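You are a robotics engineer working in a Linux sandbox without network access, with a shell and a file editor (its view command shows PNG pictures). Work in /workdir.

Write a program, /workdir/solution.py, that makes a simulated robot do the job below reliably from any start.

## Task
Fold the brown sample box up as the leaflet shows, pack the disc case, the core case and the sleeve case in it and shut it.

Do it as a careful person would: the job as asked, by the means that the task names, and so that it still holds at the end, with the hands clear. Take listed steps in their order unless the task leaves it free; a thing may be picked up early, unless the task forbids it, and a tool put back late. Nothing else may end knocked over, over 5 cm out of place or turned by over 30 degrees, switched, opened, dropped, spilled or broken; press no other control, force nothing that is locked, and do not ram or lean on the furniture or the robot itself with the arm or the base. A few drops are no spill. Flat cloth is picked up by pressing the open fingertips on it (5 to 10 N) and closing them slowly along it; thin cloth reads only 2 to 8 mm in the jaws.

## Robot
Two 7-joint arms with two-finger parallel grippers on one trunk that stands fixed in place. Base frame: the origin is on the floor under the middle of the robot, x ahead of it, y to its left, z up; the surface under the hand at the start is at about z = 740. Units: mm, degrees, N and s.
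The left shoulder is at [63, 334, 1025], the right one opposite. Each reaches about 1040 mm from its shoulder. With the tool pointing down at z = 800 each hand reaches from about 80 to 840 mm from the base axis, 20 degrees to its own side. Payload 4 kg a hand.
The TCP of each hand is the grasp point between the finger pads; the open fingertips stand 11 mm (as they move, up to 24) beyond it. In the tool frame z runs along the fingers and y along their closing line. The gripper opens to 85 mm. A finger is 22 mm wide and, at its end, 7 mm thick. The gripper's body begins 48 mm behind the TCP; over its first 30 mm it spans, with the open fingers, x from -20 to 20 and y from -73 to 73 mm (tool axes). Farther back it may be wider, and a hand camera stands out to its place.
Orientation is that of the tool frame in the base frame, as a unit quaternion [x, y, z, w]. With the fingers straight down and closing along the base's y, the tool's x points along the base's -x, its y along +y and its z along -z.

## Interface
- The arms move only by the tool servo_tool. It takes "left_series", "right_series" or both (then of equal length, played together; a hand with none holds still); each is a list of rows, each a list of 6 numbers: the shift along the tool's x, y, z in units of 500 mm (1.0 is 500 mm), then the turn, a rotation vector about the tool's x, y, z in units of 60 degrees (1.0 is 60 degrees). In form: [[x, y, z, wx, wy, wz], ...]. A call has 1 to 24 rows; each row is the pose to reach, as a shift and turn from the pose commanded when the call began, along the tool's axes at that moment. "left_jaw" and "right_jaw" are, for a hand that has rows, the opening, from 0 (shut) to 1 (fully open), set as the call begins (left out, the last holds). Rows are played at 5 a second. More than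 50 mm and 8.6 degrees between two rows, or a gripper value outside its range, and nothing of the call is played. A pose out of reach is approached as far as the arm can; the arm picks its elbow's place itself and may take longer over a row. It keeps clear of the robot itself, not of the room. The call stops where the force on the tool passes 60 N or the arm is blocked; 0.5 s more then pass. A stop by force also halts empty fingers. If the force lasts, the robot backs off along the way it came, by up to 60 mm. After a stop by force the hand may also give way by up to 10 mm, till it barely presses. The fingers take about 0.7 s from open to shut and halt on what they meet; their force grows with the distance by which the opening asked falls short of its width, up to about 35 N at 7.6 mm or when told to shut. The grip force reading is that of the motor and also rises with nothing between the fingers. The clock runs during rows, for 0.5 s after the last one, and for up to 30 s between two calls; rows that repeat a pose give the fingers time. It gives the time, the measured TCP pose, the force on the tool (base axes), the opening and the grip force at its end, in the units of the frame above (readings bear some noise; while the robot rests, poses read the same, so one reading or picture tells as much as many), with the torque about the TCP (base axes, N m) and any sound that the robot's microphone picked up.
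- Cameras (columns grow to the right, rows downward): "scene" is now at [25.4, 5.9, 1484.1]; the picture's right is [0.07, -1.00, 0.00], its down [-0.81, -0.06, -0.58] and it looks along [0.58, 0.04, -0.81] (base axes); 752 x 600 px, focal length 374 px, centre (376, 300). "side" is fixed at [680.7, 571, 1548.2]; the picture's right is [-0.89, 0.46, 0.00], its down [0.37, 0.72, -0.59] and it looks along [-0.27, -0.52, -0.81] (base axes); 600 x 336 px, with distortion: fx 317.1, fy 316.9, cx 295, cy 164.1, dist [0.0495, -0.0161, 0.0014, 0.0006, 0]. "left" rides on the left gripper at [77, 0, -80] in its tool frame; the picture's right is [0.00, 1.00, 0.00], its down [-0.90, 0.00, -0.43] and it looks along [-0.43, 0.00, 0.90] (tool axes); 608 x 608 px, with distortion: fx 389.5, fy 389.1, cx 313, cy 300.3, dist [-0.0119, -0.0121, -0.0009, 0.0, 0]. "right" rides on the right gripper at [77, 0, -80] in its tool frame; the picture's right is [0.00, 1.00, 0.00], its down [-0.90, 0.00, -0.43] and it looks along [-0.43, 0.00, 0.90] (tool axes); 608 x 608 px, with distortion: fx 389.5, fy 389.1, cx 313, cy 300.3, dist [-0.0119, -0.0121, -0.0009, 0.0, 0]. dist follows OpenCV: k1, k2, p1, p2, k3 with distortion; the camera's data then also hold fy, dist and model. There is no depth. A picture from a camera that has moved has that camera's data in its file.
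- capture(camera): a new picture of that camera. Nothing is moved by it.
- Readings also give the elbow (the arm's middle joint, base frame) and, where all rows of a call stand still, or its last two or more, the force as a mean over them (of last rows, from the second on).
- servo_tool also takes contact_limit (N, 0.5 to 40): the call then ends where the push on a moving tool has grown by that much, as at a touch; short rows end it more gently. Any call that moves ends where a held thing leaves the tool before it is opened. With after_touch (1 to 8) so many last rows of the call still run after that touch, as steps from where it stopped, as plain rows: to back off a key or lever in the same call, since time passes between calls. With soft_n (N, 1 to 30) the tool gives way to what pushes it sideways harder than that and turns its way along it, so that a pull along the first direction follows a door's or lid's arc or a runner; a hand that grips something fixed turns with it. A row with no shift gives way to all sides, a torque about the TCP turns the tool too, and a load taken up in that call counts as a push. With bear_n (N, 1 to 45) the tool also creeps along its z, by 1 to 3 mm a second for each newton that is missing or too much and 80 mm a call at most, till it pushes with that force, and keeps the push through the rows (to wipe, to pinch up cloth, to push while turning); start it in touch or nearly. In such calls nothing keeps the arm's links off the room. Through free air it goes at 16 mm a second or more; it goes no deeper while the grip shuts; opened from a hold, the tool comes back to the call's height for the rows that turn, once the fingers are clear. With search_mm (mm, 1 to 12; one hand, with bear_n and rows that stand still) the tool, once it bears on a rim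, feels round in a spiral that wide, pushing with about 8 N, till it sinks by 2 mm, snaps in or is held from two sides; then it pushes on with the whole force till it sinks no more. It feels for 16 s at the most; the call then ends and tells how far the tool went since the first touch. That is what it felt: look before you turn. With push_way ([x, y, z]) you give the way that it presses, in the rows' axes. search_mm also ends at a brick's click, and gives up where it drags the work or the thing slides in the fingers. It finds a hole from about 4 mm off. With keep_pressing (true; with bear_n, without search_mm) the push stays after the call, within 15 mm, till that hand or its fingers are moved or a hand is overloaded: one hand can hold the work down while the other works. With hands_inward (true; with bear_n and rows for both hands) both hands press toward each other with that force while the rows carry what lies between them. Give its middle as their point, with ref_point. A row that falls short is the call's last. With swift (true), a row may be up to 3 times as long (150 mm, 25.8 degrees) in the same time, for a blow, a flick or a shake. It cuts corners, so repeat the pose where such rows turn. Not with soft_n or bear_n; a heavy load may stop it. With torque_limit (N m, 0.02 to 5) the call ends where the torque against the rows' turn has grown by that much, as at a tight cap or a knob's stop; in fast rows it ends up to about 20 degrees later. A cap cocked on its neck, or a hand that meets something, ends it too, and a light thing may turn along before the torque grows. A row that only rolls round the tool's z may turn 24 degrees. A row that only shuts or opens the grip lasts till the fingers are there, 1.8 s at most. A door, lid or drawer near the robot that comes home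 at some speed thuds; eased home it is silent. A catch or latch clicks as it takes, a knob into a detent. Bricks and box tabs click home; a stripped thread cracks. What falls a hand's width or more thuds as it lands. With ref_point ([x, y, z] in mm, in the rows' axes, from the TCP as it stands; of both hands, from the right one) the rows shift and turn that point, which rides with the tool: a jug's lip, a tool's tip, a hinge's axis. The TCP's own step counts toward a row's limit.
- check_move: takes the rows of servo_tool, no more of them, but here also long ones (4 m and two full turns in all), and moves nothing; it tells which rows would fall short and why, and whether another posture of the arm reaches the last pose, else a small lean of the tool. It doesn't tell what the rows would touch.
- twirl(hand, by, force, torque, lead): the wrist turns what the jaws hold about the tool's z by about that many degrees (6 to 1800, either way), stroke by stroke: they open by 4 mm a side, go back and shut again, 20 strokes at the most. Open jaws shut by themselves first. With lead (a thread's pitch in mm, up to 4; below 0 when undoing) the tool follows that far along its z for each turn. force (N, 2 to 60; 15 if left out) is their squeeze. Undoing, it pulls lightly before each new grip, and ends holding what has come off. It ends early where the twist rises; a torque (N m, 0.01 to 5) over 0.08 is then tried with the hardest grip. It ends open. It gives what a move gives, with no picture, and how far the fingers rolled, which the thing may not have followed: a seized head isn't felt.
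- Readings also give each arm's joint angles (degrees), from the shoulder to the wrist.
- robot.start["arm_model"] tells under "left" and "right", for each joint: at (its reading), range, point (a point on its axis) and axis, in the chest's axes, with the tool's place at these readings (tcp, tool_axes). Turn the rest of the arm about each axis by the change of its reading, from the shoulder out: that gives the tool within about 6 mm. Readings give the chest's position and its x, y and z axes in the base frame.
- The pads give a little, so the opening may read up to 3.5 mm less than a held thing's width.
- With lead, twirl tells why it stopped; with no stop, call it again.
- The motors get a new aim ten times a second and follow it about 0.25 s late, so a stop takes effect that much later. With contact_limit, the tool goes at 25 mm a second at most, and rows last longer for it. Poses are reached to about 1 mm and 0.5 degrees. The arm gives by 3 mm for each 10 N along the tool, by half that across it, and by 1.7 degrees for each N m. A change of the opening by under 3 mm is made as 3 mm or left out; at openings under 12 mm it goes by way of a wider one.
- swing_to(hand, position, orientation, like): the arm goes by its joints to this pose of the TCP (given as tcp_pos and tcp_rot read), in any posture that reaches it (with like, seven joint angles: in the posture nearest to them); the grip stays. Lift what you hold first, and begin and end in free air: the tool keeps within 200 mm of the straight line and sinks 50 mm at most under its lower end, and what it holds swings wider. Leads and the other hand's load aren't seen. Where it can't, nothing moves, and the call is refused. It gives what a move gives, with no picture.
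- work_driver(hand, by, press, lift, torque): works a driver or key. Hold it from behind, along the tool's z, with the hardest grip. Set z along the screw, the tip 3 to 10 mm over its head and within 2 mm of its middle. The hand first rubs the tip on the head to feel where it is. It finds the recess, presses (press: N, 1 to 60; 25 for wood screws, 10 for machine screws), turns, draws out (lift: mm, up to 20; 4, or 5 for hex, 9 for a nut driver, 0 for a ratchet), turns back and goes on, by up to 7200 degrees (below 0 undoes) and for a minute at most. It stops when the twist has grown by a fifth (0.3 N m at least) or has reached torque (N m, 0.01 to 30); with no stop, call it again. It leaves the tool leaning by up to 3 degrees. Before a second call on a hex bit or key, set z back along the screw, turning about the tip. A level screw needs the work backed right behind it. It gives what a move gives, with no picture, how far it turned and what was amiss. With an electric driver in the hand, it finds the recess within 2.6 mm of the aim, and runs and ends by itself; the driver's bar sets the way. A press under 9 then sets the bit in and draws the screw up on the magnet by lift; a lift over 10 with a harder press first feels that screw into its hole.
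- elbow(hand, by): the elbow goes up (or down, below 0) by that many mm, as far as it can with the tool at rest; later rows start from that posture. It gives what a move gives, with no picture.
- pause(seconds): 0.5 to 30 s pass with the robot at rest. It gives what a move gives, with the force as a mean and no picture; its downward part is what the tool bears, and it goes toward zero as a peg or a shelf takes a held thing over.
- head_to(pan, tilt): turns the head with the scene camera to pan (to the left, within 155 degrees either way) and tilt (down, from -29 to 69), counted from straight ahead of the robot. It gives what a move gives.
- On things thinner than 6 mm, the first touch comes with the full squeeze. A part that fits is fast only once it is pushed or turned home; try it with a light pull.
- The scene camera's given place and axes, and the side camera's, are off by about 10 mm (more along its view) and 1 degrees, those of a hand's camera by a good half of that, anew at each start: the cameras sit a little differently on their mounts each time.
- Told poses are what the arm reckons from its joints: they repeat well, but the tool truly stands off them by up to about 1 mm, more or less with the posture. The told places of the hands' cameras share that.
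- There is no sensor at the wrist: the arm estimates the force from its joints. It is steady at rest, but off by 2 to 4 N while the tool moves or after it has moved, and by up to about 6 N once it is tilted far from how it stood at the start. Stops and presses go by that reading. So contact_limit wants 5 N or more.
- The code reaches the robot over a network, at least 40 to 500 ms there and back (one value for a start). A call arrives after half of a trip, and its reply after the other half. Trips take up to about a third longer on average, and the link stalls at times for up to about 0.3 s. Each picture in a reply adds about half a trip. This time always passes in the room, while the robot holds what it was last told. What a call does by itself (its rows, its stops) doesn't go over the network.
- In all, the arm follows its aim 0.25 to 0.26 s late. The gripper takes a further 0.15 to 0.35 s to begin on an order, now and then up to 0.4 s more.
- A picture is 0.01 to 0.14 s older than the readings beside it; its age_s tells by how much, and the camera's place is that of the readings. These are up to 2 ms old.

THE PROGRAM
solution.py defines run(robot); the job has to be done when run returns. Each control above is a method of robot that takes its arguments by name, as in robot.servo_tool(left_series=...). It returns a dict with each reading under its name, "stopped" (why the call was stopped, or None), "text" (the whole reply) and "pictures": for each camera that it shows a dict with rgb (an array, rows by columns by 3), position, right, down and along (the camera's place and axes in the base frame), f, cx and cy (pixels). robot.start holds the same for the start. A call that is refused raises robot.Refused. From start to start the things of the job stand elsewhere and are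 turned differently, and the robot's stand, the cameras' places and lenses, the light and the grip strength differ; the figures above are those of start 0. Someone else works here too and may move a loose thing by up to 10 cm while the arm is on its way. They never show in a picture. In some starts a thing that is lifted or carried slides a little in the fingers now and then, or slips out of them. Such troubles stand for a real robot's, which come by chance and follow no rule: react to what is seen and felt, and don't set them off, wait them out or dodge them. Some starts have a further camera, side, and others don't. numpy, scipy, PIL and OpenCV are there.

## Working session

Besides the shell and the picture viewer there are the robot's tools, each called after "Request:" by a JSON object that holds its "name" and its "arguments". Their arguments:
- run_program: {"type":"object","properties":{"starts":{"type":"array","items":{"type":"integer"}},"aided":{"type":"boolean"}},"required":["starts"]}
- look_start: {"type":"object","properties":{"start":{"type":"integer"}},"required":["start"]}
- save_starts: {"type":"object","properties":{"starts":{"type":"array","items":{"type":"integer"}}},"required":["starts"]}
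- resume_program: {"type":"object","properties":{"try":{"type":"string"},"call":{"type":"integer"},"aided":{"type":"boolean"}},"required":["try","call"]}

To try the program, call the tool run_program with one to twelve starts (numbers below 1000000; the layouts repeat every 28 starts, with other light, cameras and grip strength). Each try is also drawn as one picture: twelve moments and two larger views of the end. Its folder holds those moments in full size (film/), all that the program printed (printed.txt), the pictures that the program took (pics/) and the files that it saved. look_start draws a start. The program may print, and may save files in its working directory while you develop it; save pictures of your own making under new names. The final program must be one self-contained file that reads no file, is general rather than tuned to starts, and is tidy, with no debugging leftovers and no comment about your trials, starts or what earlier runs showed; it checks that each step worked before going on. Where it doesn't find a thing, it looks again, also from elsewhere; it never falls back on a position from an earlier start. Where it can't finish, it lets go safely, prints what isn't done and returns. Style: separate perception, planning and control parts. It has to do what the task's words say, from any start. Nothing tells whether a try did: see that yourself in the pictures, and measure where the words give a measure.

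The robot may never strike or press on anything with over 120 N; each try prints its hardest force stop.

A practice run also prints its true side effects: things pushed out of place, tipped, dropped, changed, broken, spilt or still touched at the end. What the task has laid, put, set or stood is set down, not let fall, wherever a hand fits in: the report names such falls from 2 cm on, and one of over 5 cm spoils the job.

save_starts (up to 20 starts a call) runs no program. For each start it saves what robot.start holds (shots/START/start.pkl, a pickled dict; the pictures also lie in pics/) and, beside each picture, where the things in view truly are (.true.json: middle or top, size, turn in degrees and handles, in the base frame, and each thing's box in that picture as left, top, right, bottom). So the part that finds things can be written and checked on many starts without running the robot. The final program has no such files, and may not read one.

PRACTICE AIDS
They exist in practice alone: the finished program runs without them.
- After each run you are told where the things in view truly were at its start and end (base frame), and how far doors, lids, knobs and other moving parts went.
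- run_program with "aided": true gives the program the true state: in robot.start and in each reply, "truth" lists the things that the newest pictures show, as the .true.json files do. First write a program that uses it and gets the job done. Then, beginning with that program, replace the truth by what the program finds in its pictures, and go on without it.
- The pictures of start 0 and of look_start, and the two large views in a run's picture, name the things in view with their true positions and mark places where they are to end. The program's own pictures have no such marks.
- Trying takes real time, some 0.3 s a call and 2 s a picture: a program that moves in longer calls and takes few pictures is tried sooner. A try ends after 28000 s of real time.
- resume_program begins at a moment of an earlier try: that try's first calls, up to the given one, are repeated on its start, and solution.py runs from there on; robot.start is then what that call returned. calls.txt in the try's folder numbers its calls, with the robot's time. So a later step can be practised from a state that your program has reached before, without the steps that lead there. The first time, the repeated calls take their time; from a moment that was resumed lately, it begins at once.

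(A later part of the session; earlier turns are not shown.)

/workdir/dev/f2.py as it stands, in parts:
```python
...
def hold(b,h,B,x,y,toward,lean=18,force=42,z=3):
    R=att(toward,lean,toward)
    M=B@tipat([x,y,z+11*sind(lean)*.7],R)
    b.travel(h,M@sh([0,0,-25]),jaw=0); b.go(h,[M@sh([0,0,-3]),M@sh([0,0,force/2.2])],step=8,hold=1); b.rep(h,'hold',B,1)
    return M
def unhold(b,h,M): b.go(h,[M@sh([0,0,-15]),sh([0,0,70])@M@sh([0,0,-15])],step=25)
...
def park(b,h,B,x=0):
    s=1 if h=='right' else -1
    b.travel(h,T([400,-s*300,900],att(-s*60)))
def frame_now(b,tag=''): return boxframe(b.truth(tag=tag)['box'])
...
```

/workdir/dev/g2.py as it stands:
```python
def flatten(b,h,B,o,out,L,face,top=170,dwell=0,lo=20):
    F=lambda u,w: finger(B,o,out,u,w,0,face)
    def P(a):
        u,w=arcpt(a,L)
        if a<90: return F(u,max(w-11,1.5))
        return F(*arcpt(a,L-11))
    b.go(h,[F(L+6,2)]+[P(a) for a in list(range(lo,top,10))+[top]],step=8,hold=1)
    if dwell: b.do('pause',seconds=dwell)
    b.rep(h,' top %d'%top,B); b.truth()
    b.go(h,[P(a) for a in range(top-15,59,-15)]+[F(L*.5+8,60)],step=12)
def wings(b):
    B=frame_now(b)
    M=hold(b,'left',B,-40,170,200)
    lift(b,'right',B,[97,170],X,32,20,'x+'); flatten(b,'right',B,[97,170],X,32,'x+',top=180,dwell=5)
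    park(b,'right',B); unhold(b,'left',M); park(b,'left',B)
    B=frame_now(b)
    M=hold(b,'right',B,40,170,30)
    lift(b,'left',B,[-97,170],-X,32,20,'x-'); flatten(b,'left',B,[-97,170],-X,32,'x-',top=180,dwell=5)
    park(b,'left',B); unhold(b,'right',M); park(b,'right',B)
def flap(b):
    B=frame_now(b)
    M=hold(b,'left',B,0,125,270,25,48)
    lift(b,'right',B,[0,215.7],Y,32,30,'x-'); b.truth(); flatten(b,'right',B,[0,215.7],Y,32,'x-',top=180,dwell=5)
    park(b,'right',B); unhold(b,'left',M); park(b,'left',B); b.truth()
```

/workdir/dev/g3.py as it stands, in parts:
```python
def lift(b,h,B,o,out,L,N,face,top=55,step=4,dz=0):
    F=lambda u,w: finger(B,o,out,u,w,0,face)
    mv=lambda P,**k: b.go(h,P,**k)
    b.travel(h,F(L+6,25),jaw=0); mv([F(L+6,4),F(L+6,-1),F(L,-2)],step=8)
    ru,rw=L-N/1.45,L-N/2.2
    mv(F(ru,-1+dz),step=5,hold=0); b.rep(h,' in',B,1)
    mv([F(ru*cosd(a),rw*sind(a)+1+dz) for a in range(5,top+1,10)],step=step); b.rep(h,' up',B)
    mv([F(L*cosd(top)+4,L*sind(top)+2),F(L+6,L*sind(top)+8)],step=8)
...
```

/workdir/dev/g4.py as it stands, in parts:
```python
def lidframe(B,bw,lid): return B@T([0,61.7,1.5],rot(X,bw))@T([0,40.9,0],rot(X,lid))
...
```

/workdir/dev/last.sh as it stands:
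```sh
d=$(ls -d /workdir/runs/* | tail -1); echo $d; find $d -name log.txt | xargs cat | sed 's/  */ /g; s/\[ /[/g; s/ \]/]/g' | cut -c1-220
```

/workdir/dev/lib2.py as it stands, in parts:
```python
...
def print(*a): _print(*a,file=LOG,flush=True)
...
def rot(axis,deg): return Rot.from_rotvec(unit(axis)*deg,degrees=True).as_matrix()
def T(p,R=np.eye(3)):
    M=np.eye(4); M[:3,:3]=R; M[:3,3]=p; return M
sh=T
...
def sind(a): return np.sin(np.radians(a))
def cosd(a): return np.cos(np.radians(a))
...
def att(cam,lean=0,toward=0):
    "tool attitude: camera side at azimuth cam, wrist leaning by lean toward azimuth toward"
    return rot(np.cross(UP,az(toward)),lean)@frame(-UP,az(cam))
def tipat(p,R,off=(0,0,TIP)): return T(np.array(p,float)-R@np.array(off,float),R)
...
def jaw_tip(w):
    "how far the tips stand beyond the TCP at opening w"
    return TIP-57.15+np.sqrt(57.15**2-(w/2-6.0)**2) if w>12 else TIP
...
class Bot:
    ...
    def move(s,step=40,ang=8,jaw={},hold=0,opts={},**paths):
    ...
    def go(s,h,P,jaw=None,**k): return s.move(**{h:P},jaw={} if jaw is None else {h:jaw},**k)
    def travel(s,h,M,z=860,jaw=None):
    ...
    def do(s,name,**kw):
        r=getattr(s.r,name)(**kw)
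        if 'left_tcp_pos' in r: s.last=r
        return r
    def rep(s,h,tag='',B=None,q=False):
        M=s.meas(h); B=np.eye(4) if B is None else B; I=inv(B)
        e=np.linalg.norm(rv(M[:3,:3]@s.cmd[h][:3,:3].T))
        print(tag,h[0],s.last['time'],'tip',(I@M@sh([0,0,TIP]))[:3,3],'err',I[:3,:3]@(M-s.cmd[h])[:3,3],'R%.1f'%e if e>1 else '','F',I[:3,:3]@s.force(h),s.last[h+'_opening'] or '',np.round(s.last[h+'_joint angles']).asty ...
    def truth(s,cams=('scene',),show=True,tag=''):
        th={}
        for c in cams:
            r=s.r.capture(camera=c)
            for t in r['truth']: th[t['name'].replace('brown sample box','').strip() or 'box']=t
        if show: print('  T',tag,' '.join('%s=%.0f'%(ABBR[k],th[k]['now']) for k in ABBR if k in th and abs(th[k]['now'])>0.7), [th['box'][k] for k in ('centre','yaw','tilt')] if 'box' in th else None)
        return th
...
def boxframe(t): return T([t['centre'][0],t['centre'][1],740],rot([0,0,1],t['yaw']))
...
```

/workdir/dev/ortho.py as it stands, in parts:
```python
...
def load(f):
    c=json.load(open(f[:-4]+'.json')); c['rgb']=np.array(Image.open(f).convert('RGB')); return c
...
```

```bash
cd /workdir; ls pics | head -30; ls runs/004_start16/pics runs/005_start26/pics | head -50; ls /tmp/*.png 2>/dev/null | head -40; python - <<'E'
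import json
d=json.load(open('/workdir/shots/21/pics/000_scene.true.json')) if __import__('os').path.exists('/workdir/shots/21/pics/000_scene.true.json') else None
print(json.dumps(d)[:1500])
E
```

```text
runs/004_start16/pics:
000_left.json
000_left.png
000_right.json
000_right.png
000_scene.json
000_scene.png
000_side.json
000_side.png
003_right.json
003_right.png
006_right.json
006_right.png
008_right.json
008_right.png
010_right.json
010_right.png
012_right.json
012_right.png
015_right.json
015_right.png
018_right.json
018_right.png
020_right.json
020_right.png
022_right.json
022_right.png
026_right.json
026_right.png
028_right.json
028_right.png
031_right.json
031_right.png
033_right.json
033_right.png

runs/005_start26/pics:
000_left.json
000_left.png
000_right.json
000_right.png
000_scene.json
000_scene.png
000_side.json
000_side.png
001_scene.json
001_scene.png
005_left.json
005_left.png
007_left.json
/tmp/a.png
/tmp/m.png
/tmp/m0.png
/tmp/m1.png
{"time_s": 0.0, "things": [{"name": "brown sample box", "centre": [445.0, 47.0, 741.0], "size": [203.0, 123.0, 3.0], "yaw": 173.0, "tilt": 0, "foot_top_z": [740.0, 743.0], "box": [339, 262, 393, 326]}, {"name": "disc case", "centre": [332.0, 331.0, 750.0], "size": [44.0, 74.0, 20.0], "yaw": -46.0, "tilt": 0, "foot_top_z": [740.0, 760.0], "box": [249, 308, 278, 338]}, {"name": "brown sample box inside", "top": [445.0, 45.0, 743.0], "size": [176.0, 86.0], "yaw": 173.0}, {"name": "core case", "centre": [461.0, 282.0, 750.0], "size": [44.0, 74.0, 20.0], "yaw": -136.0, "tilt": 0, "foot_top_z": [740.0, 760.0], "box": [274, 272, 304, 297]}, {"name": "sleeve case", "centre": [422.0, -301.0, 750.0], "size": [44.0, 74.0, 20.0], "yaw": -139.0, "tilt": 0, "foot_top_z": [740.0, 760.0], "box": [472, 288, 502, 315]}, {"name": "brown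 sample box left lid wing", "centre": [535.0, -128.0, 741.0], "handles": [[544.0, -139.0, 741.0]], "moves": "turns", "axis": [-0.13, -0.99, 0.0], "pivot": [521.0, -124.0, 741.0], "now": 0.0, "shut_open": [90.0, 0.0], "box": [407, 264, 440, 275]}, {"name": "brown sample box left back ear", "centre": [556.0, -50.0, 741.0], "handles": [[545.0, -66.0, 741.0]], "moves": "turns", "axis": [-0.99, 0.13, 0.0], "pivot": [559.0, -27.0, 741.0], "now": 0.0, "shut_open": [90.0, 0.0], "box": [392, 257, 408, 269]}, {"name": "brown sample box lid", "centre": [425.0, -111.0, 741.0], "moves": "turns", "axis": [-0.99, 0.13, 0.0], "pivot": [432.0, -55.0, 741.0], "now": -0.0, "shut_op
```

```bash
cd /workdir; cat dev/mont.py; python - <<'E'
import cv2,glob,numpy as np
fs=sorted(glob.glob('runs/004_start16/pics/*_right.png'))
ims=[cv2.resize(cv2.imread(f),(200,200)) for f in fs]
for im,f in zip(ims,fs): cv2.putText(im,f.split('/')[-1][:3],(3,15),0,.5,(0,0,255),1)
while len(ims)%5: ims.append(np.zeros((200,200,3),np.uint8))
cv2.imwrite('/tmp/m.png',np.vstack([np.hstack(ims[i:i+5]) for i in range(0,len(ims),5)]))
E
```

```text
import sys,glob
from PIL import Image
def mont(fs,out,cols=3,size=None,rot=0,crop=None):
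    ims=[Image.open(f).convert('RGB') for f in fs]
    if rot: ims=[i.rotate(rot) for i in ims]
    if crop: ims=[i.crop(crop) for i in ims]
    if size: ims=[i.resize((size,int(size*i.height/i.width)),Image.LANCZOS) for i in ims]
    w=max(i.width for i in ims); h=max(i.height for i in ims)
    W=Image.new('RGB',(w*cols,h*((len(ims)+cols-1)//cols)))
    for k,i in enumerate(ims): W.paste(i,((k%cols)*w,(k//cols)*h))
    W.save(out)
```

View /tmp/m.png

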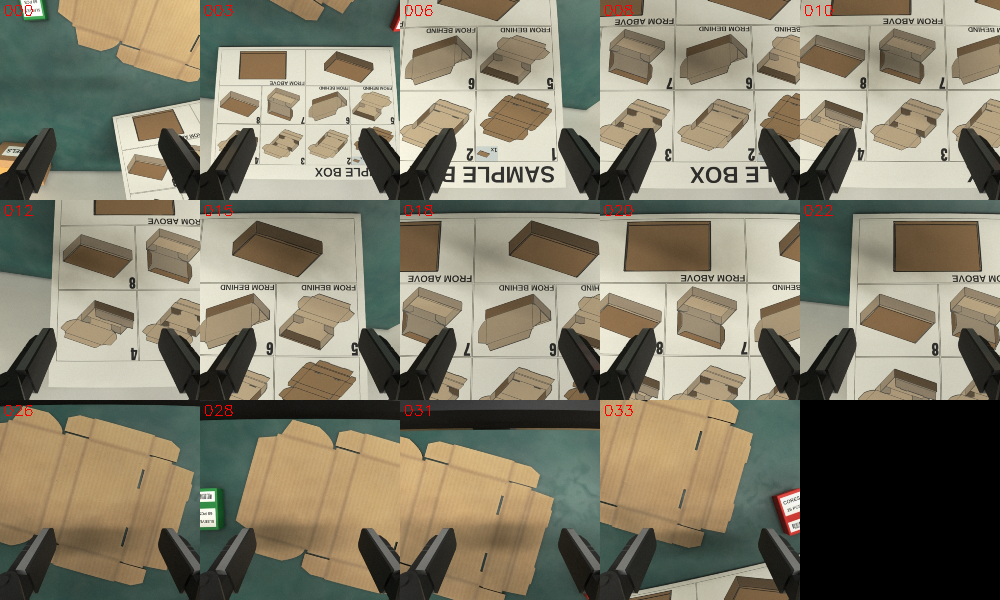

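```bash
cd /workdir; python - <<'E'
import cv2,numpy as np
a=cv2.rotate(cv2.imread('runs/004_start16/pics/008_right.png'),cv2.ROTATE_180)[280:560]
b=cv2.rotate(cv2.imread('runs/004_start16/pics/010_right.png'),cv2.ROTATE_180)[280:560]
c=cv2.imread('runs/004_start16/pics/028_right.png')[30:590]
cv2.imwrite('/tmp/m.png',np.hstack([np.vstack([a,b]),c]))
E
```

```text
(no output)
```

View /tmp/m.png

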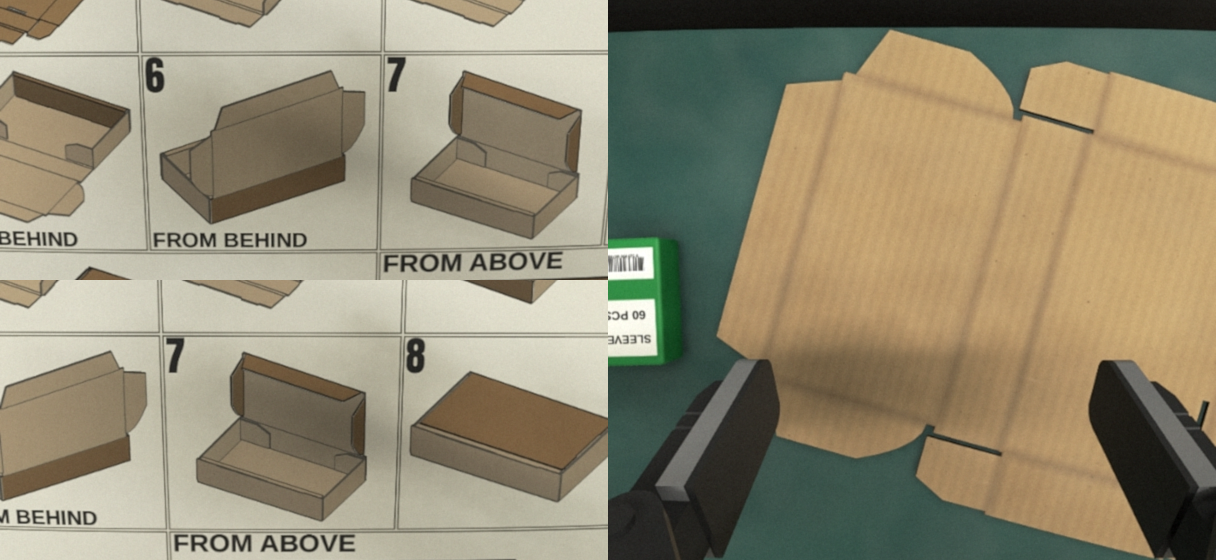

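```bash
cd /workdir; cat > dev/g6.py <<'E'
def wings(b):
    B=frame_now(b)
    M=hold(b,'left',B,-50,170,200,22,48)
    lift(b,'right',B,[97,170],X,32,20,'x+'); flatten(b,'right',B,[97,170],X,32,'x+',top=155)
    park(b,'right',B); unhold(b,'left',M); park(b,'left',B)
    B=frame_now(b)
    M=hold(b,'right',B,30,170,30,25,35)
    lift(b,'left',B,[-97,170],-X,32,20,'x-',dz=-7); flatten(b,'left',B,[-97,170],-X,32,'x-',top=155)
    park(b,'left',B); unhold(b,'right',M); park(b,'right',B)
def flap(b):
    B=frame_now(b)
    M=hold(b,'left',B,0,122,270,28,48)
    lift(b,'right',B,[0,215.7],Y,32,30,'x-'); flatten(b,'right',B,[0,215.7],Y,32,'x-',top=148)
    park(b,'right',B); unhold(b,'left',M); b.truth()
def back(b):
    B=frame_now(b); h='right'
    M=hold(b,'left',B,-30,0,250,20,20)
    G=lambda bw,lid: lidframe(B,bw,lid)@tipat([97,62,12],att(90,28,90))
    b.travel(h,G(0,0)@sh([0,0,-45]),jaw=26,z=900); b.go(h,G(0,0),step=12); b.go(h,G(0,0),jaw=0,hold=4); b.rep(h,' pinch',B,1); b.truth()
    b.go(h,[G(a,0) for a in range(5,61,5)],step=10,hold=5); b.rep(h,' 60',B,1); b.truth()
    b.go(h,[G(a,0) for a in range(55,29,-5)],step=10); b.go(h,G(30,0),jaw=26,hold=3); b.go(h,G(30,0)@sh([0,0,-50])); b.truth()
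    unhold(b,'left',M); b.truth()
def shut(b):
    th=b.truth(); B=boxframe(th['box']); h='right'; bw0=th['back wall']['now']; l0=th['lid']['now']
    M=B@tipat([0,-50.5,48],att(270,20,270),(-11,0,TIP))
    b.travel('left',sh([0,0,30])@M,jaw=0); b.go('left',[sh([0,0,4])@M,sh([0,0,-8])@M],step=5,hold=1); b.rep('left','hold',B,1); b.truth()
    R=att(90,15,90)
    def P(bw,lid,r=80):
        q=(lidframe(np.eye(4),bw,lid)@[0,r,-1.5,1])[:3]
        if bw+lid<100:
            c=(lidframe(np.eye(4),bw,lid)@[0,114.6,-1.5,1])[:3]; q=np.array([0,c[1]-5,c[2]-18])
        return B@tipat(q,R,(-11,0,TIP))
    b.travel(h,sh(B[:3,1]*25)@P(bw0,l0),jaw=0,z=950)
    b.go(h,[P(a,l0) for a in np.linspace(bw0,90,10)]+[P(90,a) for a in range(15,41,5)],step=10); b.rep(h,' 40',B,1); b.truth(('scene','left'))
    for A in ((45,50,55,60),(65,70),(74,),(78,)):
        b.go(h,[P(90,a) for a in A],step=5,hold=1); b.rep(h,' %d'%A[-1],B); b.rep('left','   ',B); b.truth(('scene','left'))
    b.go('left',[sh([0,0,5])@M,sh([0,0,30])@sh(-B[:3,1]*80)@M],step=10); b.truth(('scene','left'))
    for A in ((85,),(90,),(94,),(98,)):
        b.go(h,[P(90,a) for a in A],step=5,hold=1); b.rep(h,' %d'%A[-1],B); b.truth(('scene','left'))
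    b.go(h,sh([0,0,25])@b.cmd[h],step=5); b.truth(('scene','left')); b.go(h,sh([0,0,80])@b.cmd[h]); b.do('pause',seconds=5); b.truth(('scene','left','right'))
E
(cat dev/lib2.py dev/f2.py dev/g2.py dev/g3.py dev/g4.py dev/g6.py; echo "STAGES=(wings,flap,back,shut,)") > solution.py
```

```text
(no output)
```

Request:
{"name": "resume_program", "arguments": {"try": "026_start21", "call": 101, "aided": true}}

```text
start 21: the program ran to its end; ended at 504 s after 104 calls; force stops 3, the hardest at 70 N; side effects: sam box lid is still touched; picture: runs/031_start21/film.png
truly, at the start (base frame, mm): brown sample box middle [445.0, 47.0, 741.0], turned 173.0 degrees; disc case middle [332.0, 331.0, 750.0], turned -46.0 degrees; brown sample box inside top [445.0, 45.0, 743.0], turned 173.0 degrees; core case middle [461.0, 282.0, 750.0], turned -136.0 degrees; sleeve case middle [422.0, -301.0, 750.0], turned -139.0 degrees; brown sample box left lid wing middle [535.0, -128.0, 741.0], turned to 0.0 degrees (shut 90.0, open 0.0); brown sample box left back ear middle [556.0, -50.0, 741.0], turned to 0.0 degrees (shut 90.0, open 0.0); brown sample box lid middle [425.0, -111.0, 741.0], turned to -0.0 degrees (shut 90.0, open 0.0); brown sample box lid flap middle [415.0, -183.0, 741.0], turned to 0.0 degrees (shut 90.0, open 0.0); brown sample box back wall middle [435.0, -35.0, 741.0], turned to -0.0 degrees (shut 90.0, open 0.0); brown sample box inner wall middle [462.0, 175.0, 741.0], turned to 0.0 degrees (shut 90.0, open 0.0); brown sample box left side middle [566.0, 31.0, 741.0], turned to 0.0 degrees (shut 90.0, open 0.0); brown sample box wall top middle [459.0, 152.0, 741.0], turned to -0.0 degrees (shut 90.0, open 0.0); brown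 sample box front wall middle [456.0, 128.0, 741.0], turned to -0.0 degrees (shut 90.0, open 0.0); brown sample box left front ear middle [577.0, 114.0, 741.0], turned to -0.0 degrees (shut 90.0, open 0.0); brown sample box right lid wing middle [313.0, -99.0, 741.0], turned to 0.0 degrees (shut 90.0, open 0.0)
truly, at the end (base frame, mm): brown sample box middle [459.0, 52.0, 741.0], turned 174.0 degrees; disc case middle [332.0, 331.0, 750.0], turned -46.0 degrees; brown sample box inside top [459.0, 50.0, 743.0], turned 174.0 degrees; core case middle [461.0, 282.0, 750.0], turned -136.0 degrees; sleeve case middle [422.0, -301.0, 750.0], turned -139.0 degrees; brown sample box lid flap middle [460.0, 66.0, 871.0], turned to 52.7 degrees (shut 90.0, open 0.0); brown sample box lid middle [455.0, 16.0, 826.0], turned to 51.1 degrees (shut 90.0, open 0.0); brown sample box wall top middle [468.0, 143.0, 773.0], turned to 36.7 degrees (shut 90.0, open 0.0); brown sample box inner wall middle [466.0, 125.0, 785.0], turned to 76.2 degrees (shut 90.0, open 0.0); brown sample box front wall middle [467.0, 128.0, 756.0], turned to 43.7 degrees (shut 90.0, open 0.0); brown sample box right lid wing middle [345.0, 31.0, 826.0], turned to 16.6 degrees (shut 90.0, open 0.0); brown sample box right front ear middle [385.0, 121.0, 766.0], turned to 82.5 degrees (shut 90.0, open 0.0); brown sample box left front ear middle [545.0, 106.0, 766.0], turned to 81.3 degrees (shut 90.0, open 0.0); brown sample box left lid wing middle [567.0, 9.0, 826.0], turned to 15.7 degrees (shut 90.0, open 0.0); brown sample box back wall middle [452.0, -14.0, 762.0], turned to 76.5 degrees (shut 90.0, open 0.0); brown sample box right back ear middle [372.0, 2.0, 766.0], turned to 90.2 degrees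 (shut 90.0, open 0.0)
truly, parts that move: brown sample box left lid wing turns from 90 (shut) to 0 (open) degrees: 0 at the start, -7.4 to 139.4 on the way, 15.7 at the end; brown sample box left back ear turns from 90 (shut) to 0 (open) degrees: 0 at the start, 0 to 155.5 on the way, 141 at the end; brown sample box lid turns from 90 (shut) to 0 (open) degrees: -0 at the start, -0 to 73.4 on the way, 51.1 at the end; brown sample box lid flap turns from 90 (shut) to 0 (open) degrees: 0 at the start, 0 to 140.3 on the way, 52.7 at the end; brown sample box back wall turns from 90 (shut) to 0 (open) degrees: -0 at the start, -0.2 to 103.9 on the way, 76.5 at the end; brown sample box inner wall turns from 90 (shut) to 0 (open) degrees: 0 at the start, 0 to 107.1 on the way, 76.2 at the end; brown sample box left side turns from 90 (shut) to 0 (open) degrees: 0 at the start, 0 to 88.6 on the way, 81 at the end; brown sample box wall top turns from 90 (shut) to 0 (open) degrees: -0 at the start, -0 to 80.2 on the way, 36.7 at the end
```

```bash
/workdir/dev/last.sh | sed 's/RS=8. //; s/LS=8. //; s/FW=89 //; s/TOP=80 //; s/IN=99 //; s/[RL]F=90 //g'
```

```text
/workdir/runs/031_start21
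 T RB=82 LB=81 [[452.0, 49.0, 741.0], 173.0, 0]
hold l 291.2 tip [-51.1 170.3 5.9] err [-8.4 -2.7 20.4] F [-1.2 -9.4 25.4] [37 70 -4 42 -14 82 -48]
 in r 297.6 tip [140.5 170.2 0.3] err [13.7 0.1 1.3] R1.7 F [22.6 -2.5 6.7] [48 34 7 128 -15 19 -34]
 up r 299.8 tip [131.6 173.3 21.] err [12.5 3.1 1.2] R1.7 F [20.6 1.8 9.8] 
 top 155 r 306.8 tip [89.7 169.8 13.7] err [0.2 -0.1 2.] F [2.3 -0.4 4.1] 
 T RB=82 LB=81 RW=146 [[452.0, 47.0, 742.0], 174.0, 0]
 T RB=82 LB=81 RW=78 [[452.0, 47.0, 742.0], 174.0, 0]
hold r 334.2 tip [29.9 170.1 6.6] err [5.6 3.4 14.9] F [14.4 10.6 43.6] [60 40 35 141 39 -27 128]
 in l 343.2 tip [-140.3 169.6 0.2] err [-13.3 -0.8 8.2] R2.1 F [-18. 3.3 0.4] [42 68 -1 43 1 67 -37]
 up l 345.3 tip [-129.9 169.1 23.5] err [-10.9 -1.2 10.7] R1.8 F [-12.9 0.5 4.7] 
 top 155 l 352.6 tip [-91.9 169.9 16.7] err [-2.2 -0.4 5.] F [-1.8 -1.9 3.6] 
 T RB=82 LB=81 RW=78 LW=139 [[453.0, 48.0, 742.0], 174.0, 0]
== wings 374.4
 T RB=82 LB=81 RW=78 LW=74 [[453.0, 48.0, 742.0], 174.0, 0]
hold l 382.9 tip [-4. 127.6 7.2] err [-3.8 -4.6 19.8] F [7.4 -16.3 32.3] [29 48 -5 101 -51 27 -71]
 in r 389.3 tip [-0.1 259.6 0.3] err [-0.1 20.7 1.3] R2.4 F [0.9 35.9 9.6] [44 42 34 118 -38 33 -79]
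 up r 391.4 tip [-0.3 252.1 20.5] err [-0.5 18.1 4.5] R2.0 F [1.3 31.6 17.2] 
 top 148 r 398.4 tip [0.1 211.6 16.1] err [0.1 1.9 2.2] F [-0.7 4.4 3.4] 
 T RB=82 LB=81 FLAP=140 RW=78 LW=74 [[453.0, 48.0, 742.0], 174.0, 0]
 T RB=82 LB=81 FLAP=75 RW=78 LW=74 [[453.0, 47.0, 742.0], 174.0, 0]
== flap 407.1
 T RB=82 LB=81 FLAP=75 RW=78 LW=74 [[453.0, 47.0, 742.0], 174.0, 0]
hold l 412.9 tip [-31. -0.2 6.2] err [-2. -3.2 9.1] F [3.8 -8.2 15.8] [22 48 2 94 -32 44 -61]
 pinch r 421.6 tip [97.4 164.8 13.6] err [0.3 0.2 0.1] F [1.8 0.5 0.3] 2.9 [31 38 23 140 -99 40 -12]
 T RB=82 LB=81 FLAP=75 RW=90 [[453.0, 47.0, 741.0], 174.0, 0]
 60 r 429.9 tip [97.3 104.3 97.4] err [0.4 1.3 0.6] F [1. 5.5 0.6] 2.9 [84 56 53 83 -18 83 -127]
 T RB=86 LB=86 BW=58 LID=3 FLAP=75 RW=90 [[453.0, 47.0, 741.0], 174.0, 0]
 T RB=82 LB=82 BW=26 FLAP=75 RW=78 [[454.0, 46.0, 741.0], 174.0, 0]
 T RB=82 LB=82 BW=26 FLAP=75 RW=78 [[454.0, 46.0, 741.0], 174.0, 0]
== back 440.1
 T RB=82 LB=82 BW=26 FLAP=75 RW=78 [[454.0, 46.0, 741.0], 174.0, 0]
hold l 446.4 tip [-0.5 -61.2 43.9] err [-0.5 -0.6 7.6] F [2.8 -2.4 15.1] [17 37 4 110 -40 37 -65]
 T RB=82 LB=82 BW=26 FLAP=75 RW=78 [[454.0, 46.0, 741.0], 174.0, 0]
 40 r 458.0 tip [0.1 22.3 102.4] err [0.1 0.3 0.6] F [-1. 2.5 0.8] [62 39 43 100 -50 53 -91]
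 T LB=90 BW=91 LID=38 FLAP=75 RW=78 LW=74 [[454.0, 46.0, 742.0], 173.0, 0]
 60 r 462.1 tip [-0.4 10. 96.1] err [-0.4 6.4 15.2] F [6.7 20. 28.8] 
 l 462.1 tip [-1.4 -63. 43.8] err [-1.4 -2.3 7.5] F [1.4 -5. 13.5] 
 T RB=109 LB=109 FW=90 TOP=76 IN=103 BW=92 LID=46 FLAP=75 RW=80 LW=70 [[455.0, 47.0, 743.0], 174.0, 2]
!! 465.3 stops so far: 1, the hardest at 62 N
!! 465.3 stopped in row 5 (right hand): the force on the tool passed its limit at 62 N (the readings are from after the stop); the commanded pose is now the measured one
STOPPED stopped in row 5 (right hand): the force on the tool passed its limit at 62 N (the readings are from after the stop); the commanded pose is now the measured one
 70 r 465.3 tip [-1.3 8.6 96.9] err [0. 0. 0.] F [1.6 7.1 7.8] 
 l 465.3 tip [-2.1 -64.5 44.] err [0. 0. 0.] F [1.4 -2.4 3.4] 
 T RB=112 LB=112 FW=90 TOP=74 IN=105 BW=92 LID=45 FLAP=75 RW=79 LW=70 [[456.0, 48.0, 744.0], 174.0, 2]
!! 469.0 stops so far: 2, the hardest at 64 N
!! 469.0 stopped in row 8 (right hand): the force on the tool passed its limit at 64 N (the readings are from after the stop); the commanded pose is now the measured one
STOPPED stopped in row 8 (right hand): the force on the tool passed its limit at 64 N (the readings are from after the stop); the commanded pose is now the measured one
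 74 r 469.0 tip [-2.7 7.8 96.4] err [0. 0. 0.] F [1.6 7.4 8.5] 
 l 469.0 tip [-2.4 -64.5 44.6] err [0. 0. 0.] F [1.2 -1.9 2.6] 
 T RB=111 LB=111 FW=90 TOP=71 IN=107 BW=92 LID=45 FLAP=75 RW=79 LW=69 [[457.0, 50.0, 743.0], 174.0, 1]
!! 473.1 stops so far: 2, the hardest at 64 N
 78 r 473.1 tip [-4.1 -3.3 82.3] err [-3.9 3. 24.5] R1.8 F [7.9 21.2 49.9] 
 l 473.1 tip [-3.4 -68.8 49.] err [-0.9 -4.3 4.4] F [3.1 -9.4 9.8] 
 T LS=75 RF=95 LF=97 RB=117 LB=117 FW=92 TOP=11 IN=48 BW=98 LID=50 FLAP=75 RW=52 LW=44 [[458.0, 50.0, 741.0], 174.0, 0]
!! hand gap 8 t 473.1
!! 478.1 stops so far: 2, the hardest at 64 N
 T LF=81 RB=116 LB=116 FW=53 TOP=30 IN=62 BW=97 LID=50 FLAP=75 RW=51 LW=44 [[459.0, 51.0, 741.0], 174.0, 0]
!! 480.7 stops so far: 3, the hardest at 70 N
!! 480.7 stopped in row 3 (right hand): the force on the tool passed its limit at 70 N (the readings are from after the stop); the commanded pose is now the measured one
STOPPED stopped in row 3 (right hand): the force on the tool passed its limit at 70 N (the readings are from after the stop); the commanded pose is now the measured one
 85 r 480.7 tip [-5.3 -4.9 83.] err [0. 0. 0.] F [0.2 2.9 4.7] 
 T LF=81 RB=118 LB=118 FW=53 TOP=30 IN=62 BW=98 LID=49 FLAP=75 RW=49 LW=48 [[459.0, 52.0, 741.0], 174.0, 0]
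!! 484.9 stops so far: 3, the hardest at 70 N
 90 r 484.9 tip [-4.5 -14.5 57.7] err [-4.2 -6.3 16.6] R1.5 F [-0.4 -1.8 27.3] 
 T RF=83 LF=81 RB=147 LB=147 FW=45 TOP=31 IN=68 BW=103 LID=65 FLAP=48 RW=-2 LW=-2 [[459.0, 52.0, 741.0], 174.0, 0]
!! 487.6 stops so far: 3, the hardest at 70 N
 94 r 487.6 tip [-4.7 -14.8 52.4] err [-4.4 -6.8 16.8] R1.4 F [-0.2 -1.3 28.5] 
 T RF=82 LF=81 RB=152 LB=152 FW=37 TOP=36 IN=79 BW=102 LID=71 FLAP=35 RW=-4 LW=-4 [[459.0, 52.0, 741.0], 174.0, 0]
!! 490.4 stops so far: 3, the hardest at 70 N
 98 r 490.4 tip [-4.7 -14.4 49.9] err [-4.3 -6.8 19.9] R1.5 F [0.8 0.2 33.2] 
 T RF=82 LF=82 RB=155 LB=156 FW=35 TOP=38 IN=84 BW=102 LID=73 FLAP=29 LW=-7 [[459.0, 52.0, 741.0], 174.0, 0]
!! 493.7 stops so far: 3, the hardest at 70 N
 T RF=83 RB=141 LB=141 FW=44 TOP=38 IN=78 BW=100 LID=71 FLAP=43 [[459.0, 52.0, 741.0], 174.0, 0]
!! 496.4 stops so far: 3, the hardest at 70 N
 T RF=82 LF=81 RB=90 FW=44 TOP=37 IN=76 BW=76 LID=51 FLAP=53 RW=17 LW=16 [[459.0, 52.0, 741.0], 174.0, 0]
== shut 502.3
```

```bash
cd /workdir
sed -i "s/'x+',top=155)/'x+',top=180,dwell=1)/; s/'x-',top=155)/'x-',top=182,dwell=1)/; s/'x-',top=148)/'x-',top=160)/" dev/g6.py
python - <<'E'
s=open('/workdir/dev/g6.py').read()
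s=s.replace("tipat([97,62,12],att(90,28,90))","tipat([95,62,12],rot(Y,-7)@att(90,28,90))")
s=s.replace("b.go(h,[P(90,a) for a in A],step=5,hold=1); b.rep(h,' %d'%A[-1],B); b.rep('left','   ',B)","b.go(h,[P(90,a) for a in A],step=5,hold=1,opts=dict(contact_limit=15)); b.rep(h,' %d'%A[-1],B); b.rep('left','   ',B)")
open('/workdir/dev/g6.py','w').write(s)
E
(cat dev/lib2.py dev/f2.py dev/g2.py dev/g3.py dev/g4.py dev/g6.py; echo "STAGES=(wings,flap,back,shut,)") > solution.py
cat > dev/last.sh <<'E'
d=$(ls -d /workdir/runs/* | tail -1); echo $d; find $d -name log.txt | xargs cat | sed 's/  */ /g; s/\[ /[/g; s/ \]/]/g; s/RS=8[89] //; s/LS=8[89] //; s/FW=89 //; s/TOP=80 //; s/IN=99 //; s/[RL]F=90 //g; s/[RL]B=8[12] //g' | grep -v "stops so far" | cut -c1-200
E
```

```text
(no output)
```

Request:
{"name": "resume_program", "arguments": {"try": "026_start21", "call": 101, "aided": true}}

```text
start 21: the program ran to its end; ended at 508 s after 106 calls; force stops 0; side effects: none; picture: runs/032_start21/film.png
truly, at the start (base frame, mm): brown sample box middle [445.0, 47.0, 741.0], turned 173.0 degrees; disc case middle [332.0, 331.0, 750.0], turned -46.0 degrees; brown sample box inside top [445.0, 45.0, 743.0], turned 173.0 degrees; core case middle [461.0, 282.0, 750.0], turned -136.0 degrees; sleeve case middle [422.0, -301.0, 750.0], turned -139.0 degrees; brown sample box left lid wing middle [535.0, -128.0, 741.0], turned to 0.0 degrees (shut 90.0, open 0.0); brown sample box left back ear middle [556.0, -50.0, 741.0], turned to 0.0 degrees (shut 90.0, open 0.0); brown sample box lid middle [425.0, -111.0, 741.0], turned to -0.0 degrees (shut 90.0, open 0.0); brown sample box lid flap middle [415.0, -183.0, 741.0], turned to 0.0 degrees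 (shut 90.0, open 0.0); brown sample box back wall middle [435.0, -35.0, 741.0], turned to -0.0 degrees (shut 90.0, open 0.0); brown sample box inner wall middle [462.0, 175.0, 741.0], turned to 0.0 degrees (shut 90.0, open 0.0); brown sample box left side middle [566.0, 31.0, 741.0], turned to 0.0 degrees (shut 90.0, open 0.0); brown sample box wall top middle [459.0, 152.0, 741.0], turned to -0.0 degrees (shut 90.0, open 0.0); brown sample box front wall middle [456.0, 128.0, 741.0], turned to -0.0 degrees (shut 90.0, open 0.0); brown sample box left front ear middle [577.0, 114.0, 741.0], turned to -0.0 degrees (shut 90.0, open 0.0); brown sample box right lid wing middle [313.0, -99.0, 741.0], turned to 0.0 degrees (shut 90.0, open 0.0)
truly, at the end (base frame, mm): brown sample box middle [455.0, 46.0, 741.0], turned 174.0 degrees; disc case middle [332.0, 331.0, 750.0], turned -46.0 degrees; brown sample box inside top [455.0, 45.0, 743.0], turned 174.0 degrees; core case middle [461.0, 282.0, 750.0], turned -136.0 degrees; sleeve case middle [422.0, -301.0, 750.0], turned -139.0 degrees; brown sample box lid flap middle [451.0, 9.0, 879.0], turned to 82.8 degrees (shut 90.0, open 0.0); brown sample box lid middle [447.0, -24.0, 828.0], turned to 55.2 degrees (shut 90.0, open 0.0); brown sample box wall top middle [461.0, 104.0, 783.0], turned to 79.8 degrees (shut 90.0, open 0.0); brown sample box front wall middle [462.0, 108.0, 762.0], turned to 89.4 degrees (shut 90.0, open 0.0); brown sample box inner wall middle [461.0, 101.0, 764.0], turned to 99.0 degrees (shut 90.0, open 0.0); brown sample box right lid wing middle [354.0, 2.0, 826.0], turned to 96.8 degrees (shut 90.0, open 0.0); brown sample box left lid wing middle [544.0, -19.0, 826.0], turned to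 94.6 degrees (shut 90.0, open 0.0); brown sample box back wall middle [447.0, -28.0, 758.0], turned to 51.9 degrees (shut 90.0, open 0.0); brown sample box right back ear middle [370.0, -4.0, 762.0], turned to 86.3 degrees (shut 90.0, open 0.0); brown sample box left back ear middle [526.0, -22.0, 762.0], turned to 86.3 degrees (shut 90.0, open 0.0); brown sample box right side middle [354.0, 57.0, 762.0], turned to 89.5 degrees (shut 90.0, open 0.0)
truly, parts that move: brown sample box left lid wing turns from 90 (shut) to 0 (open) degrees: 0 at the start, 0 to 166.8 on the way, 94.6 at the end; brown sample box left back ear turns from 90 (shut) to 0 (open) degrees: 0 at the start, 0 to 90.1 on the way, 86.3 at the end; brown sample box lid turns from 90 (shut) to 0 (open) degrees: -0 at the start, -0 to 92.7 on the way, 55.2 at the end; brown sample box lid flap turns from 90 (shut) to 0 (open) degrees: 0 at the start, 0 to 154.2 on the way, 82.8 at the end; brown sample box back wall turns from 90 (shut) to 0 (open) degrees: -0 at the start, -0.2 to 90.7 on the way, 51.9 at the end; brown sample box inner wall turns from 90 (shut) to 0 (open) degrees: 0 at the start, 0 to 99 on the way, 99 at the end; brown sample box left side turns from 90 (shut) to 0 (open) degrees: 0 at the start, 0 to 89.5 on the way, 89.5 at the end; brown sample box wall top turns from 90 (shut) to 0 (open) degrees: -0 at the start, -0 to 80.2 on the way, 79.8 at the end
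```

```bash
/workdir/dev/last.sh | sed -n '/== flap/,$p'
```

```text
== flap 412.9
 T FLAP=82 RW=98 LW=95 [[453.0, 47.0, 742.0], 174.0, 0]
hold l 419.6 tip [-30.5 0.5 6.1] err [-1.5 -2.5 9.] F [3.2 -6.9 13.3] [22 48 2 94 -32 44 -61]
 pinch r 428.1 tip [95.4 165.1 13.6] err [0.4 0.4 0.1] F [-0.4 1.2 0.5] 2.9 [29 40 23 134 -83 43 -29]
 T FLAP=82 RW=97 [[454.0, 47.0, 741.0], 174.0, 0]
 60 r 436.3 tip [95.1 103.9 97.4] err [0.1 0.9 0.7] F [2.1 4.3 -0.6] 2.9 [78 56 50 79 -20 88 -130]
 T RB=86 LB=86 BW=58 LID=2 FLAP=82 RW=97 [[454.0, 46.0, 741.0], 174.0, 0]
 T BW=26 FLAP=82 RW=97 [[454.0, 46.0, 741.0], 174.0, 0]
 T BW=26 FLAP=82 RW=97 [[454.0, 46.0, 741.0], 174.0, 0]
== back 448.0
 T BW=26 FLAP=82 RW=97 [[454.0, 46.0, 741.0], 174.0, 0]
hold l 454.3 tip [-1.1 -60.7 43.9] err [-1. -0.1 7.6] F [3.3 -2.3 13.4] [17 37 4 110 -40 37 -65]
 T BW=26 FLAP=82 RW=97 [[454.0, 46.0, 741.0], 174.0, 0]
 40 r 465.6 tip [-0.7 21.6 101.3] err [-0.6 -0.4 -0.5] F [-1.2 2.5 1.7] [61 38 40 99 -48 51 -93]
 T LB=90 BW=91 LID=39 FLAP=82 RW=97 LW=95 [[455.0, 46.0, 742.0], 174.0, 0]
 60 r 469.6 tip [0. 4.2 80.9] err [0.1 0.4 0.1] F [-1. 1.5 2.4] 
 l 469.6 tip [-1.6 -60.9 43.8] err [-1.5 -0.3 7.5] F [1.3 -2.3 12.6] 
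 T RB=90 LB=90 BW=91 LID=59 FLAP=82 RW=97 LW=95 [[455.0, 46.0, 742.0], 174.0, 0]
 70 r 472.8 tip [-0.7 -1.7 69.3] err [-0.6 0.7 1.] F [-0.8 3.8 4.6] 
 l 472.8 tip [-1.9 -61.8 43.5] err [-1.8 -1.1 7.2] F [1.2 -3.6 11.9] 
 T RB=90 LB=90 BW=91 LID=68 FLAP=99 RW=97 LW=95 [[455.0, 46.0, 741.0], 174.0, 0]
 74 r 475.6 tip [-0.7 -4.1 63.5] err [-0.6 0.1 0.5] F [-1.6 1.2 3.8] 
 l 475.6 tip [-1.9 -61.8 43.6] err [-1.8 -1.1 7.3] F [1.1 -3.5 12.] 
 T RB=90 LB=90 BW=91 LID=73 FLAP=101 RW=97 LW=95 [[455.0, 46.0, 741.0], 174.0, 0]
 78 r 478.4 tip [-0.8 -5.2 59.] err [-0.7 0.4 1.4] F [-1.4 0.6 4.] 
 l 478.4 tip [-1.9 -61.8 43.5] err [-1.8 -1.1 7.2] F [1. -3.5 12.1] 
 T RB=90 LB=90 BW=90 LID=77 FLAP=100 RW=97 LW=95 [[455.0, 46.0, 741.0], 174.0, 0]
 T RB=90 LB=90 BW=90 LID=78 FLAP=97 RW=97 LW=95 [[455.0, 46.0, 741.0], 174.0, 0]
 85 r 485.5 tip [-0.4 -7.1 48.1] err [-0.4 0.2 0.1] F [-0.8 1.6 3.3] 
 T RB=90 LB=90 BW=91 LID=88 FLAP=92 RW=97 LW=95 [[455.0, 46.0, 741.0], 174.0, 0]
 90 r 488.2 tip [-0.5 -7.2 43.] err [-0.5 0.5 2.] F [-0.3 2.2 5.] 
 T RB=90 LB=90 BW=91 LID=93 FLAP=88 RW=97 LW=95 [[455.0, 46.0, 741.0], 174.0, 0]
 94 r 491.0 tip [-0.6 -7.2 42.7] err [-0.6 0.4 7.2] F [1.9 4.9 15.] 
 T RB=90 LB=90 BW=91 LID=93 FLAP=88 RW=97 LW=95 [[455.0, 46.0, 741.0], 174.0, 0]
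 98 r 493.8 tip [-0.8 -7.4 42.6] err [-0.7 -0.2 12.7] F [3.7 5.6 23.7] 
 T LS=90 RB=90 LB=90 BW=91 LID=93 FLAP=88 RW=97 LW=95 [[455.0, 46.0, 741.0], 174.0, 0]
 T RS=90 RB=89 LB=89 BW=86 LID=86 FLAP=90 RW=97 LW=95 [[455.0, 46.0, 741.0], 174.0, 0]
 T RS=90 RB=86 LB=86 BW=52 LID=55 FLAP=83 RW=97 LW=95 [[455.0, 46.0, 741.0], 174.0, 0]
== shut 505.5
```

```bash
cd /workdir; grep -n " 37[5-9]\.\| 38[0-3]\." runs/032_start21/calls.txt; grep "==" runs/032_start21/log.txt
cat > dev/g7.py <<'E'
def flap(b):
    B=frame_now(b)
    M=hold(b,'left',B,0,122,270,28,48)
    lift(b,'right',B,[0,215.7],Y,32,30,'x-'); flatten(b,'right',B,[0,215.7],Y,32,'x-',top=108)
    park(b,'right',B); unhold(b,'left',M); b.truth()
def lidpt(bw,lid,s,d=-1.5): return (lidframe(np.eye(4),bw,lid)@[0,s,d,1])[:3]
def shut(b):
    th=b.truth(); B=boxframe(th['box']); h='right'; bw0=th['back wall']['now']; l0=th.get('lid',{'now':2})['now']
    M=B@tipat([0,-54,47],att(270,20,270),(-11,0,TIP))
    b.travel('left',sh([0,0,30])@M,jaw=0); b.go('left',[sh([0,0,4])@M,sh([0,0,-9])@M],step=5,hold=1); b.rep('left','hold',B,1)
    W=60; G=dict(contact_limit=15)
    def hand(q,lam,out=0):
        "q: the front finger's tip corner (pad side if out=0)"
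        R=att(180,lam,90); n=np.array([0,cosd(lam),-sind(lam)])
        return B@tipat(q+n*(W/2+out),R,(0,0,jaw_tip(W)))
    def P(bw,lid):
        a=bw+lid; lam=40; u=np.array([0,sind(lam),cosd(lam)])
        if a<=60: return hand(lidpt(bw,lid,114.6)-15*u,lam,13)
        r=np.interp(a,[60,70,110,140],[100,100,85,58])
        return hand(lidpt(bw,lid,r),lam,np.interp(a,[60,75,135,145],[11,7,6.5,0]))
    b.travel(h,sh(B[:3,1]*30)@P(bw0,l0),jaw=W,z=950)
    b.go(h,[P(a,l0) for a in np.linspace(bw0,90,12)],step=10); b.rep(h,' up',B,1); b.truth(('scene','left'))
    b.go(h,[P(90,a) for a in range(5,46,5)],step=10); b.rep(h,' 45',B,1); b.truth(('scene','left'))
    def Q(lid):
        "back finger's corner on the back wall"
        t=90-lid; lam=t+16; k=(W*cosd(lam)-2)/cosd(t)
        k=(W*cosd(lam)-1.5+1.5*sind(t))/cosd(t)
        return hand(lidpt(90,lid,k),lam)
    Rf=att(270,12,270)
    def F(lid,flap,s=23):
        p=(lidframe(np.eye(4),90,lid)@T([0,113.1,0],rot(X,flap))@[0,s,-1.5,1])[:3]
        return B@tipat(p,Rf,(-11,0,TIP))
    b.go('left',[sh([0,0,6])@M,sh([0,0,12])@sh(-B[:3,1]*45)@M,sh(-B[:3,1]*35)@F(64,30)],step=12); b.truth(('scene','left'))
    b.go(h,[P(90,50),P(90,55),Q(60),Q(64)],step=5,hold=1,opts=G); b.rep(h,' 64',B); b.truth(('scene','left'))
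    b.go('left',[F(64,a) for a in range(30,71,10)],step=8,hold=1); b.rep('left',' 70',B); b.truth(('scene','left'))
    b.go('left',[F(64,a) for a in range(80,113,8)],step=4,hold=1); b.rep('left',' 112',B); b.rep(h,'    ',B); b.truth(('scene','left'))
    for lid,fl,s in ((70,114,23),(76,114,21),(80,110,14)):
        b.move(left=F(lid,fl,s),right=Q(lid),step=4,hold=1,opts=G); b.rep('left',' %d'%lid,B); b.rep(h,'    ',B); b.truth(('scene','left'))
    b.go('left',sh([0,0,25])@sh(-B[:3,1]*60)@b.cmd['left'],step=10); b.truth(('scene','left'))
    for lid in (86,92,98,104):
        b.go(h,Q(lid),step=4,hold=1); b.rep(h,' %d'%lid,B); b.truth(('scene','left'))
    b.do('pause',seconds=10)
    b.go(h,sh([0,0,25])@sh(B[:3,1]*10)@b.cmd[h],step=4); b.truth(('scene','left')); b.go(h,sh([0,0,80])@b.cmd[h]); b.truth(('scene','left')); b.do('pause',seconds=20); b.truth(('scene','left','right'))
E
(cat dev/lib2.py dev/f2.py dev/g2.py dev/g3.py dev/g4.py dev/g6.py dev/g7.py; echo "STAGES=(flap,back,shut,)") > solution.py
```

```text
132:132 375.4 s servo_tool
133:133 380.1 s servo_tool
134:134 380.5 s capture
== wings 380.1
== flap 412.9
== back 448.0
== shut 505.5
```

Request:
{"name": "resume_program", "arguments": {"try": "032_start21", "call": 133, "aided": true}}

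```text
start 21: the program ran to its end; ended at 551 s after 90 calls; force stops 0; side effects: none; picture: runs/033_start21/film.png
truly, at the start (base frame, mm): brown sample box middle [445.0, 47.0, 741.0], turned 173.0 degrees; disc case middle [332.0, 331.0, 750.0], turned -46.0 degrees; brown sample box inside top [445.0, 45.0, 743.0], turned 173.0 degrees; core case middle [461.0, 282.0, 750.0], turned -136.0 degrees; sleeve case middle [422.0, -301.0, 750.0], turned -139.0 degrees; brown sample box left lid wing middle [535.0, -128.0, 741.0], turned to 0.0 degrees (shut 90.0, open 0.0); brown sample box left back ear middle [556.0, -50.0, 741.0], turned to 0.0 degrees (shut 90.0, open 0.0); brown sample box lid middle [425.0, -111.0, 741.0], turned to -0.0 degrees (shut 90.0, open 0.0); brown sample box lid flap middle [415.0, -183.0, 741.0], turned to 0.0 degrees (shut 90.0, open 0.0); brown sample box back wall middle [435.0, -35.0, 741.0], turned to -0.0 degrees (shut 90.0, open 0.0); brown sample box inner wall middle [462.0, 175.0, 741.0], turned to 0.0 degrees (shut 90.0, open 0.0); brown sample box left side middle [566.0, 31.0, 741.0], turned to 0.0 degrees (shut 90.0, open 0.0); brown sample box wall top middle [459.0, 152.0, 741.0], turned to -0.0 degrees (shut 90.0, open 0.0); brown sample box front wall middle [456.0, 128.0, 741.0], turned to -0.0 degrees (shut 90.0, open 0.0); brown sample box left front ear middle [577.0, 114.0, 741.0], turned to -0.0 degrees (shut 90.0, open 0.0); brown sample box right lid wing middle [313.0, -99.0, 741.0], turned to 0.0 degrees (shut 90.0, open 0.0)
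truly, at the end (base frame, mm): brown sample box middle [457.0, 51.0, 741.0], turned 174.0 degrees; disc case middle [332.0, 331.0, 750.0], turned -46.0 degrees; brown sample box inside top [457.0, 49.0, 743.0], turned 174.0 degrees; core case middle [461.0, 282.0, 750.0], turned -136.0 degrees; sleeve case middle [421.0, -301.0, 750.0], turned -139.0 degrees; brown sample box wall top middle [462.0, 109.0, 783.0], turned to 79.7 degrees (shut 90.0, open 0.0); brown sample box front wall middle [463.0, 113.0, 762.0], turned to 89.4 degrees (shut 90.0, open 0.0); brown sample box inner wall middle [462.0, 105.0, 764.0], turned to 99.1 degrees (shut 90.0, open 0.0); brown sample box lid flap middle [462.0, 101.0, 760.0], turned to 83.7 degrees (shut 90.0, open 0.0); brown sample box lid middle [456.0, 44.0, 779.0], turned to 95.8 degrees (shut 90.0, open 0.0); brown sample box left front ear middle [538.0, 102.0, 762.0], turned to 89.5 degrees (shut 90.0, open 0.0); brown sample box back wall middle [451.0, -11.0, 762.0], turned to 87.5 degrees (shut 90.0, open 0.0); brown sample box right back ear middle [373.0, 0.0, 762.0], turned to 89.3 degrees (shut 90.0, open 0.0); brown sample box left back ear middle [529.0, -15.0, 762.0], turned to 89.3 degrees (shut 90.0, open 0.0); brown sample box right lid wing middle [362.0, 55.0, 764.0], turned to 97.2 degrees (shut 90.0, open 0.0); brown sample box left lid wing middle [552.0, 37.0, 764.0], turned to 94.6 degrees (shut 90.0, open 0.0)
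truly, parts that move: brown sample box left lid wing turns from 90 (shut) to 0 (open) degrees: 0 at the start, 0 to 166.8 on the way, 94.6 at the end; brown sample box left back ear turns from 90 (shut) to 0 (open) degrees: 0 at the start, 0 to 90.1 on the way, 89.3 at the end; brown sample box lid turns from 90 (shut) to 0 (open) degrees: -0 at the start, -0.1 to 95.8 on the way, 95.8 at the end; brown sample box lid flap turns from 90 (shut) to 0 (open) degrees: 0 at the start, 0 to 121 on the way, 83.7 at the end; brown sample box back wall turns from 90 (shut) to 0 (open) degrees: -0 at the start, -0.2 to 90.6 on the way, 87.5 at the end; brown sample box inner wall turns from 90 (shut) to 0 (open) degrees: 0 at the start, 0 to 99.1 on the way, 99.1 at the end; brown sample box left side turns from 90 (shut) to 0 (open) degrees: 0 at the start, 0 to 88.6 on the way, 88.4 at the end; brown sample box wall top turns from 90 (shut) to 0 (open) degrees: -0 at the start, -0 to 80.2 on the way, 79.7 at the end
```

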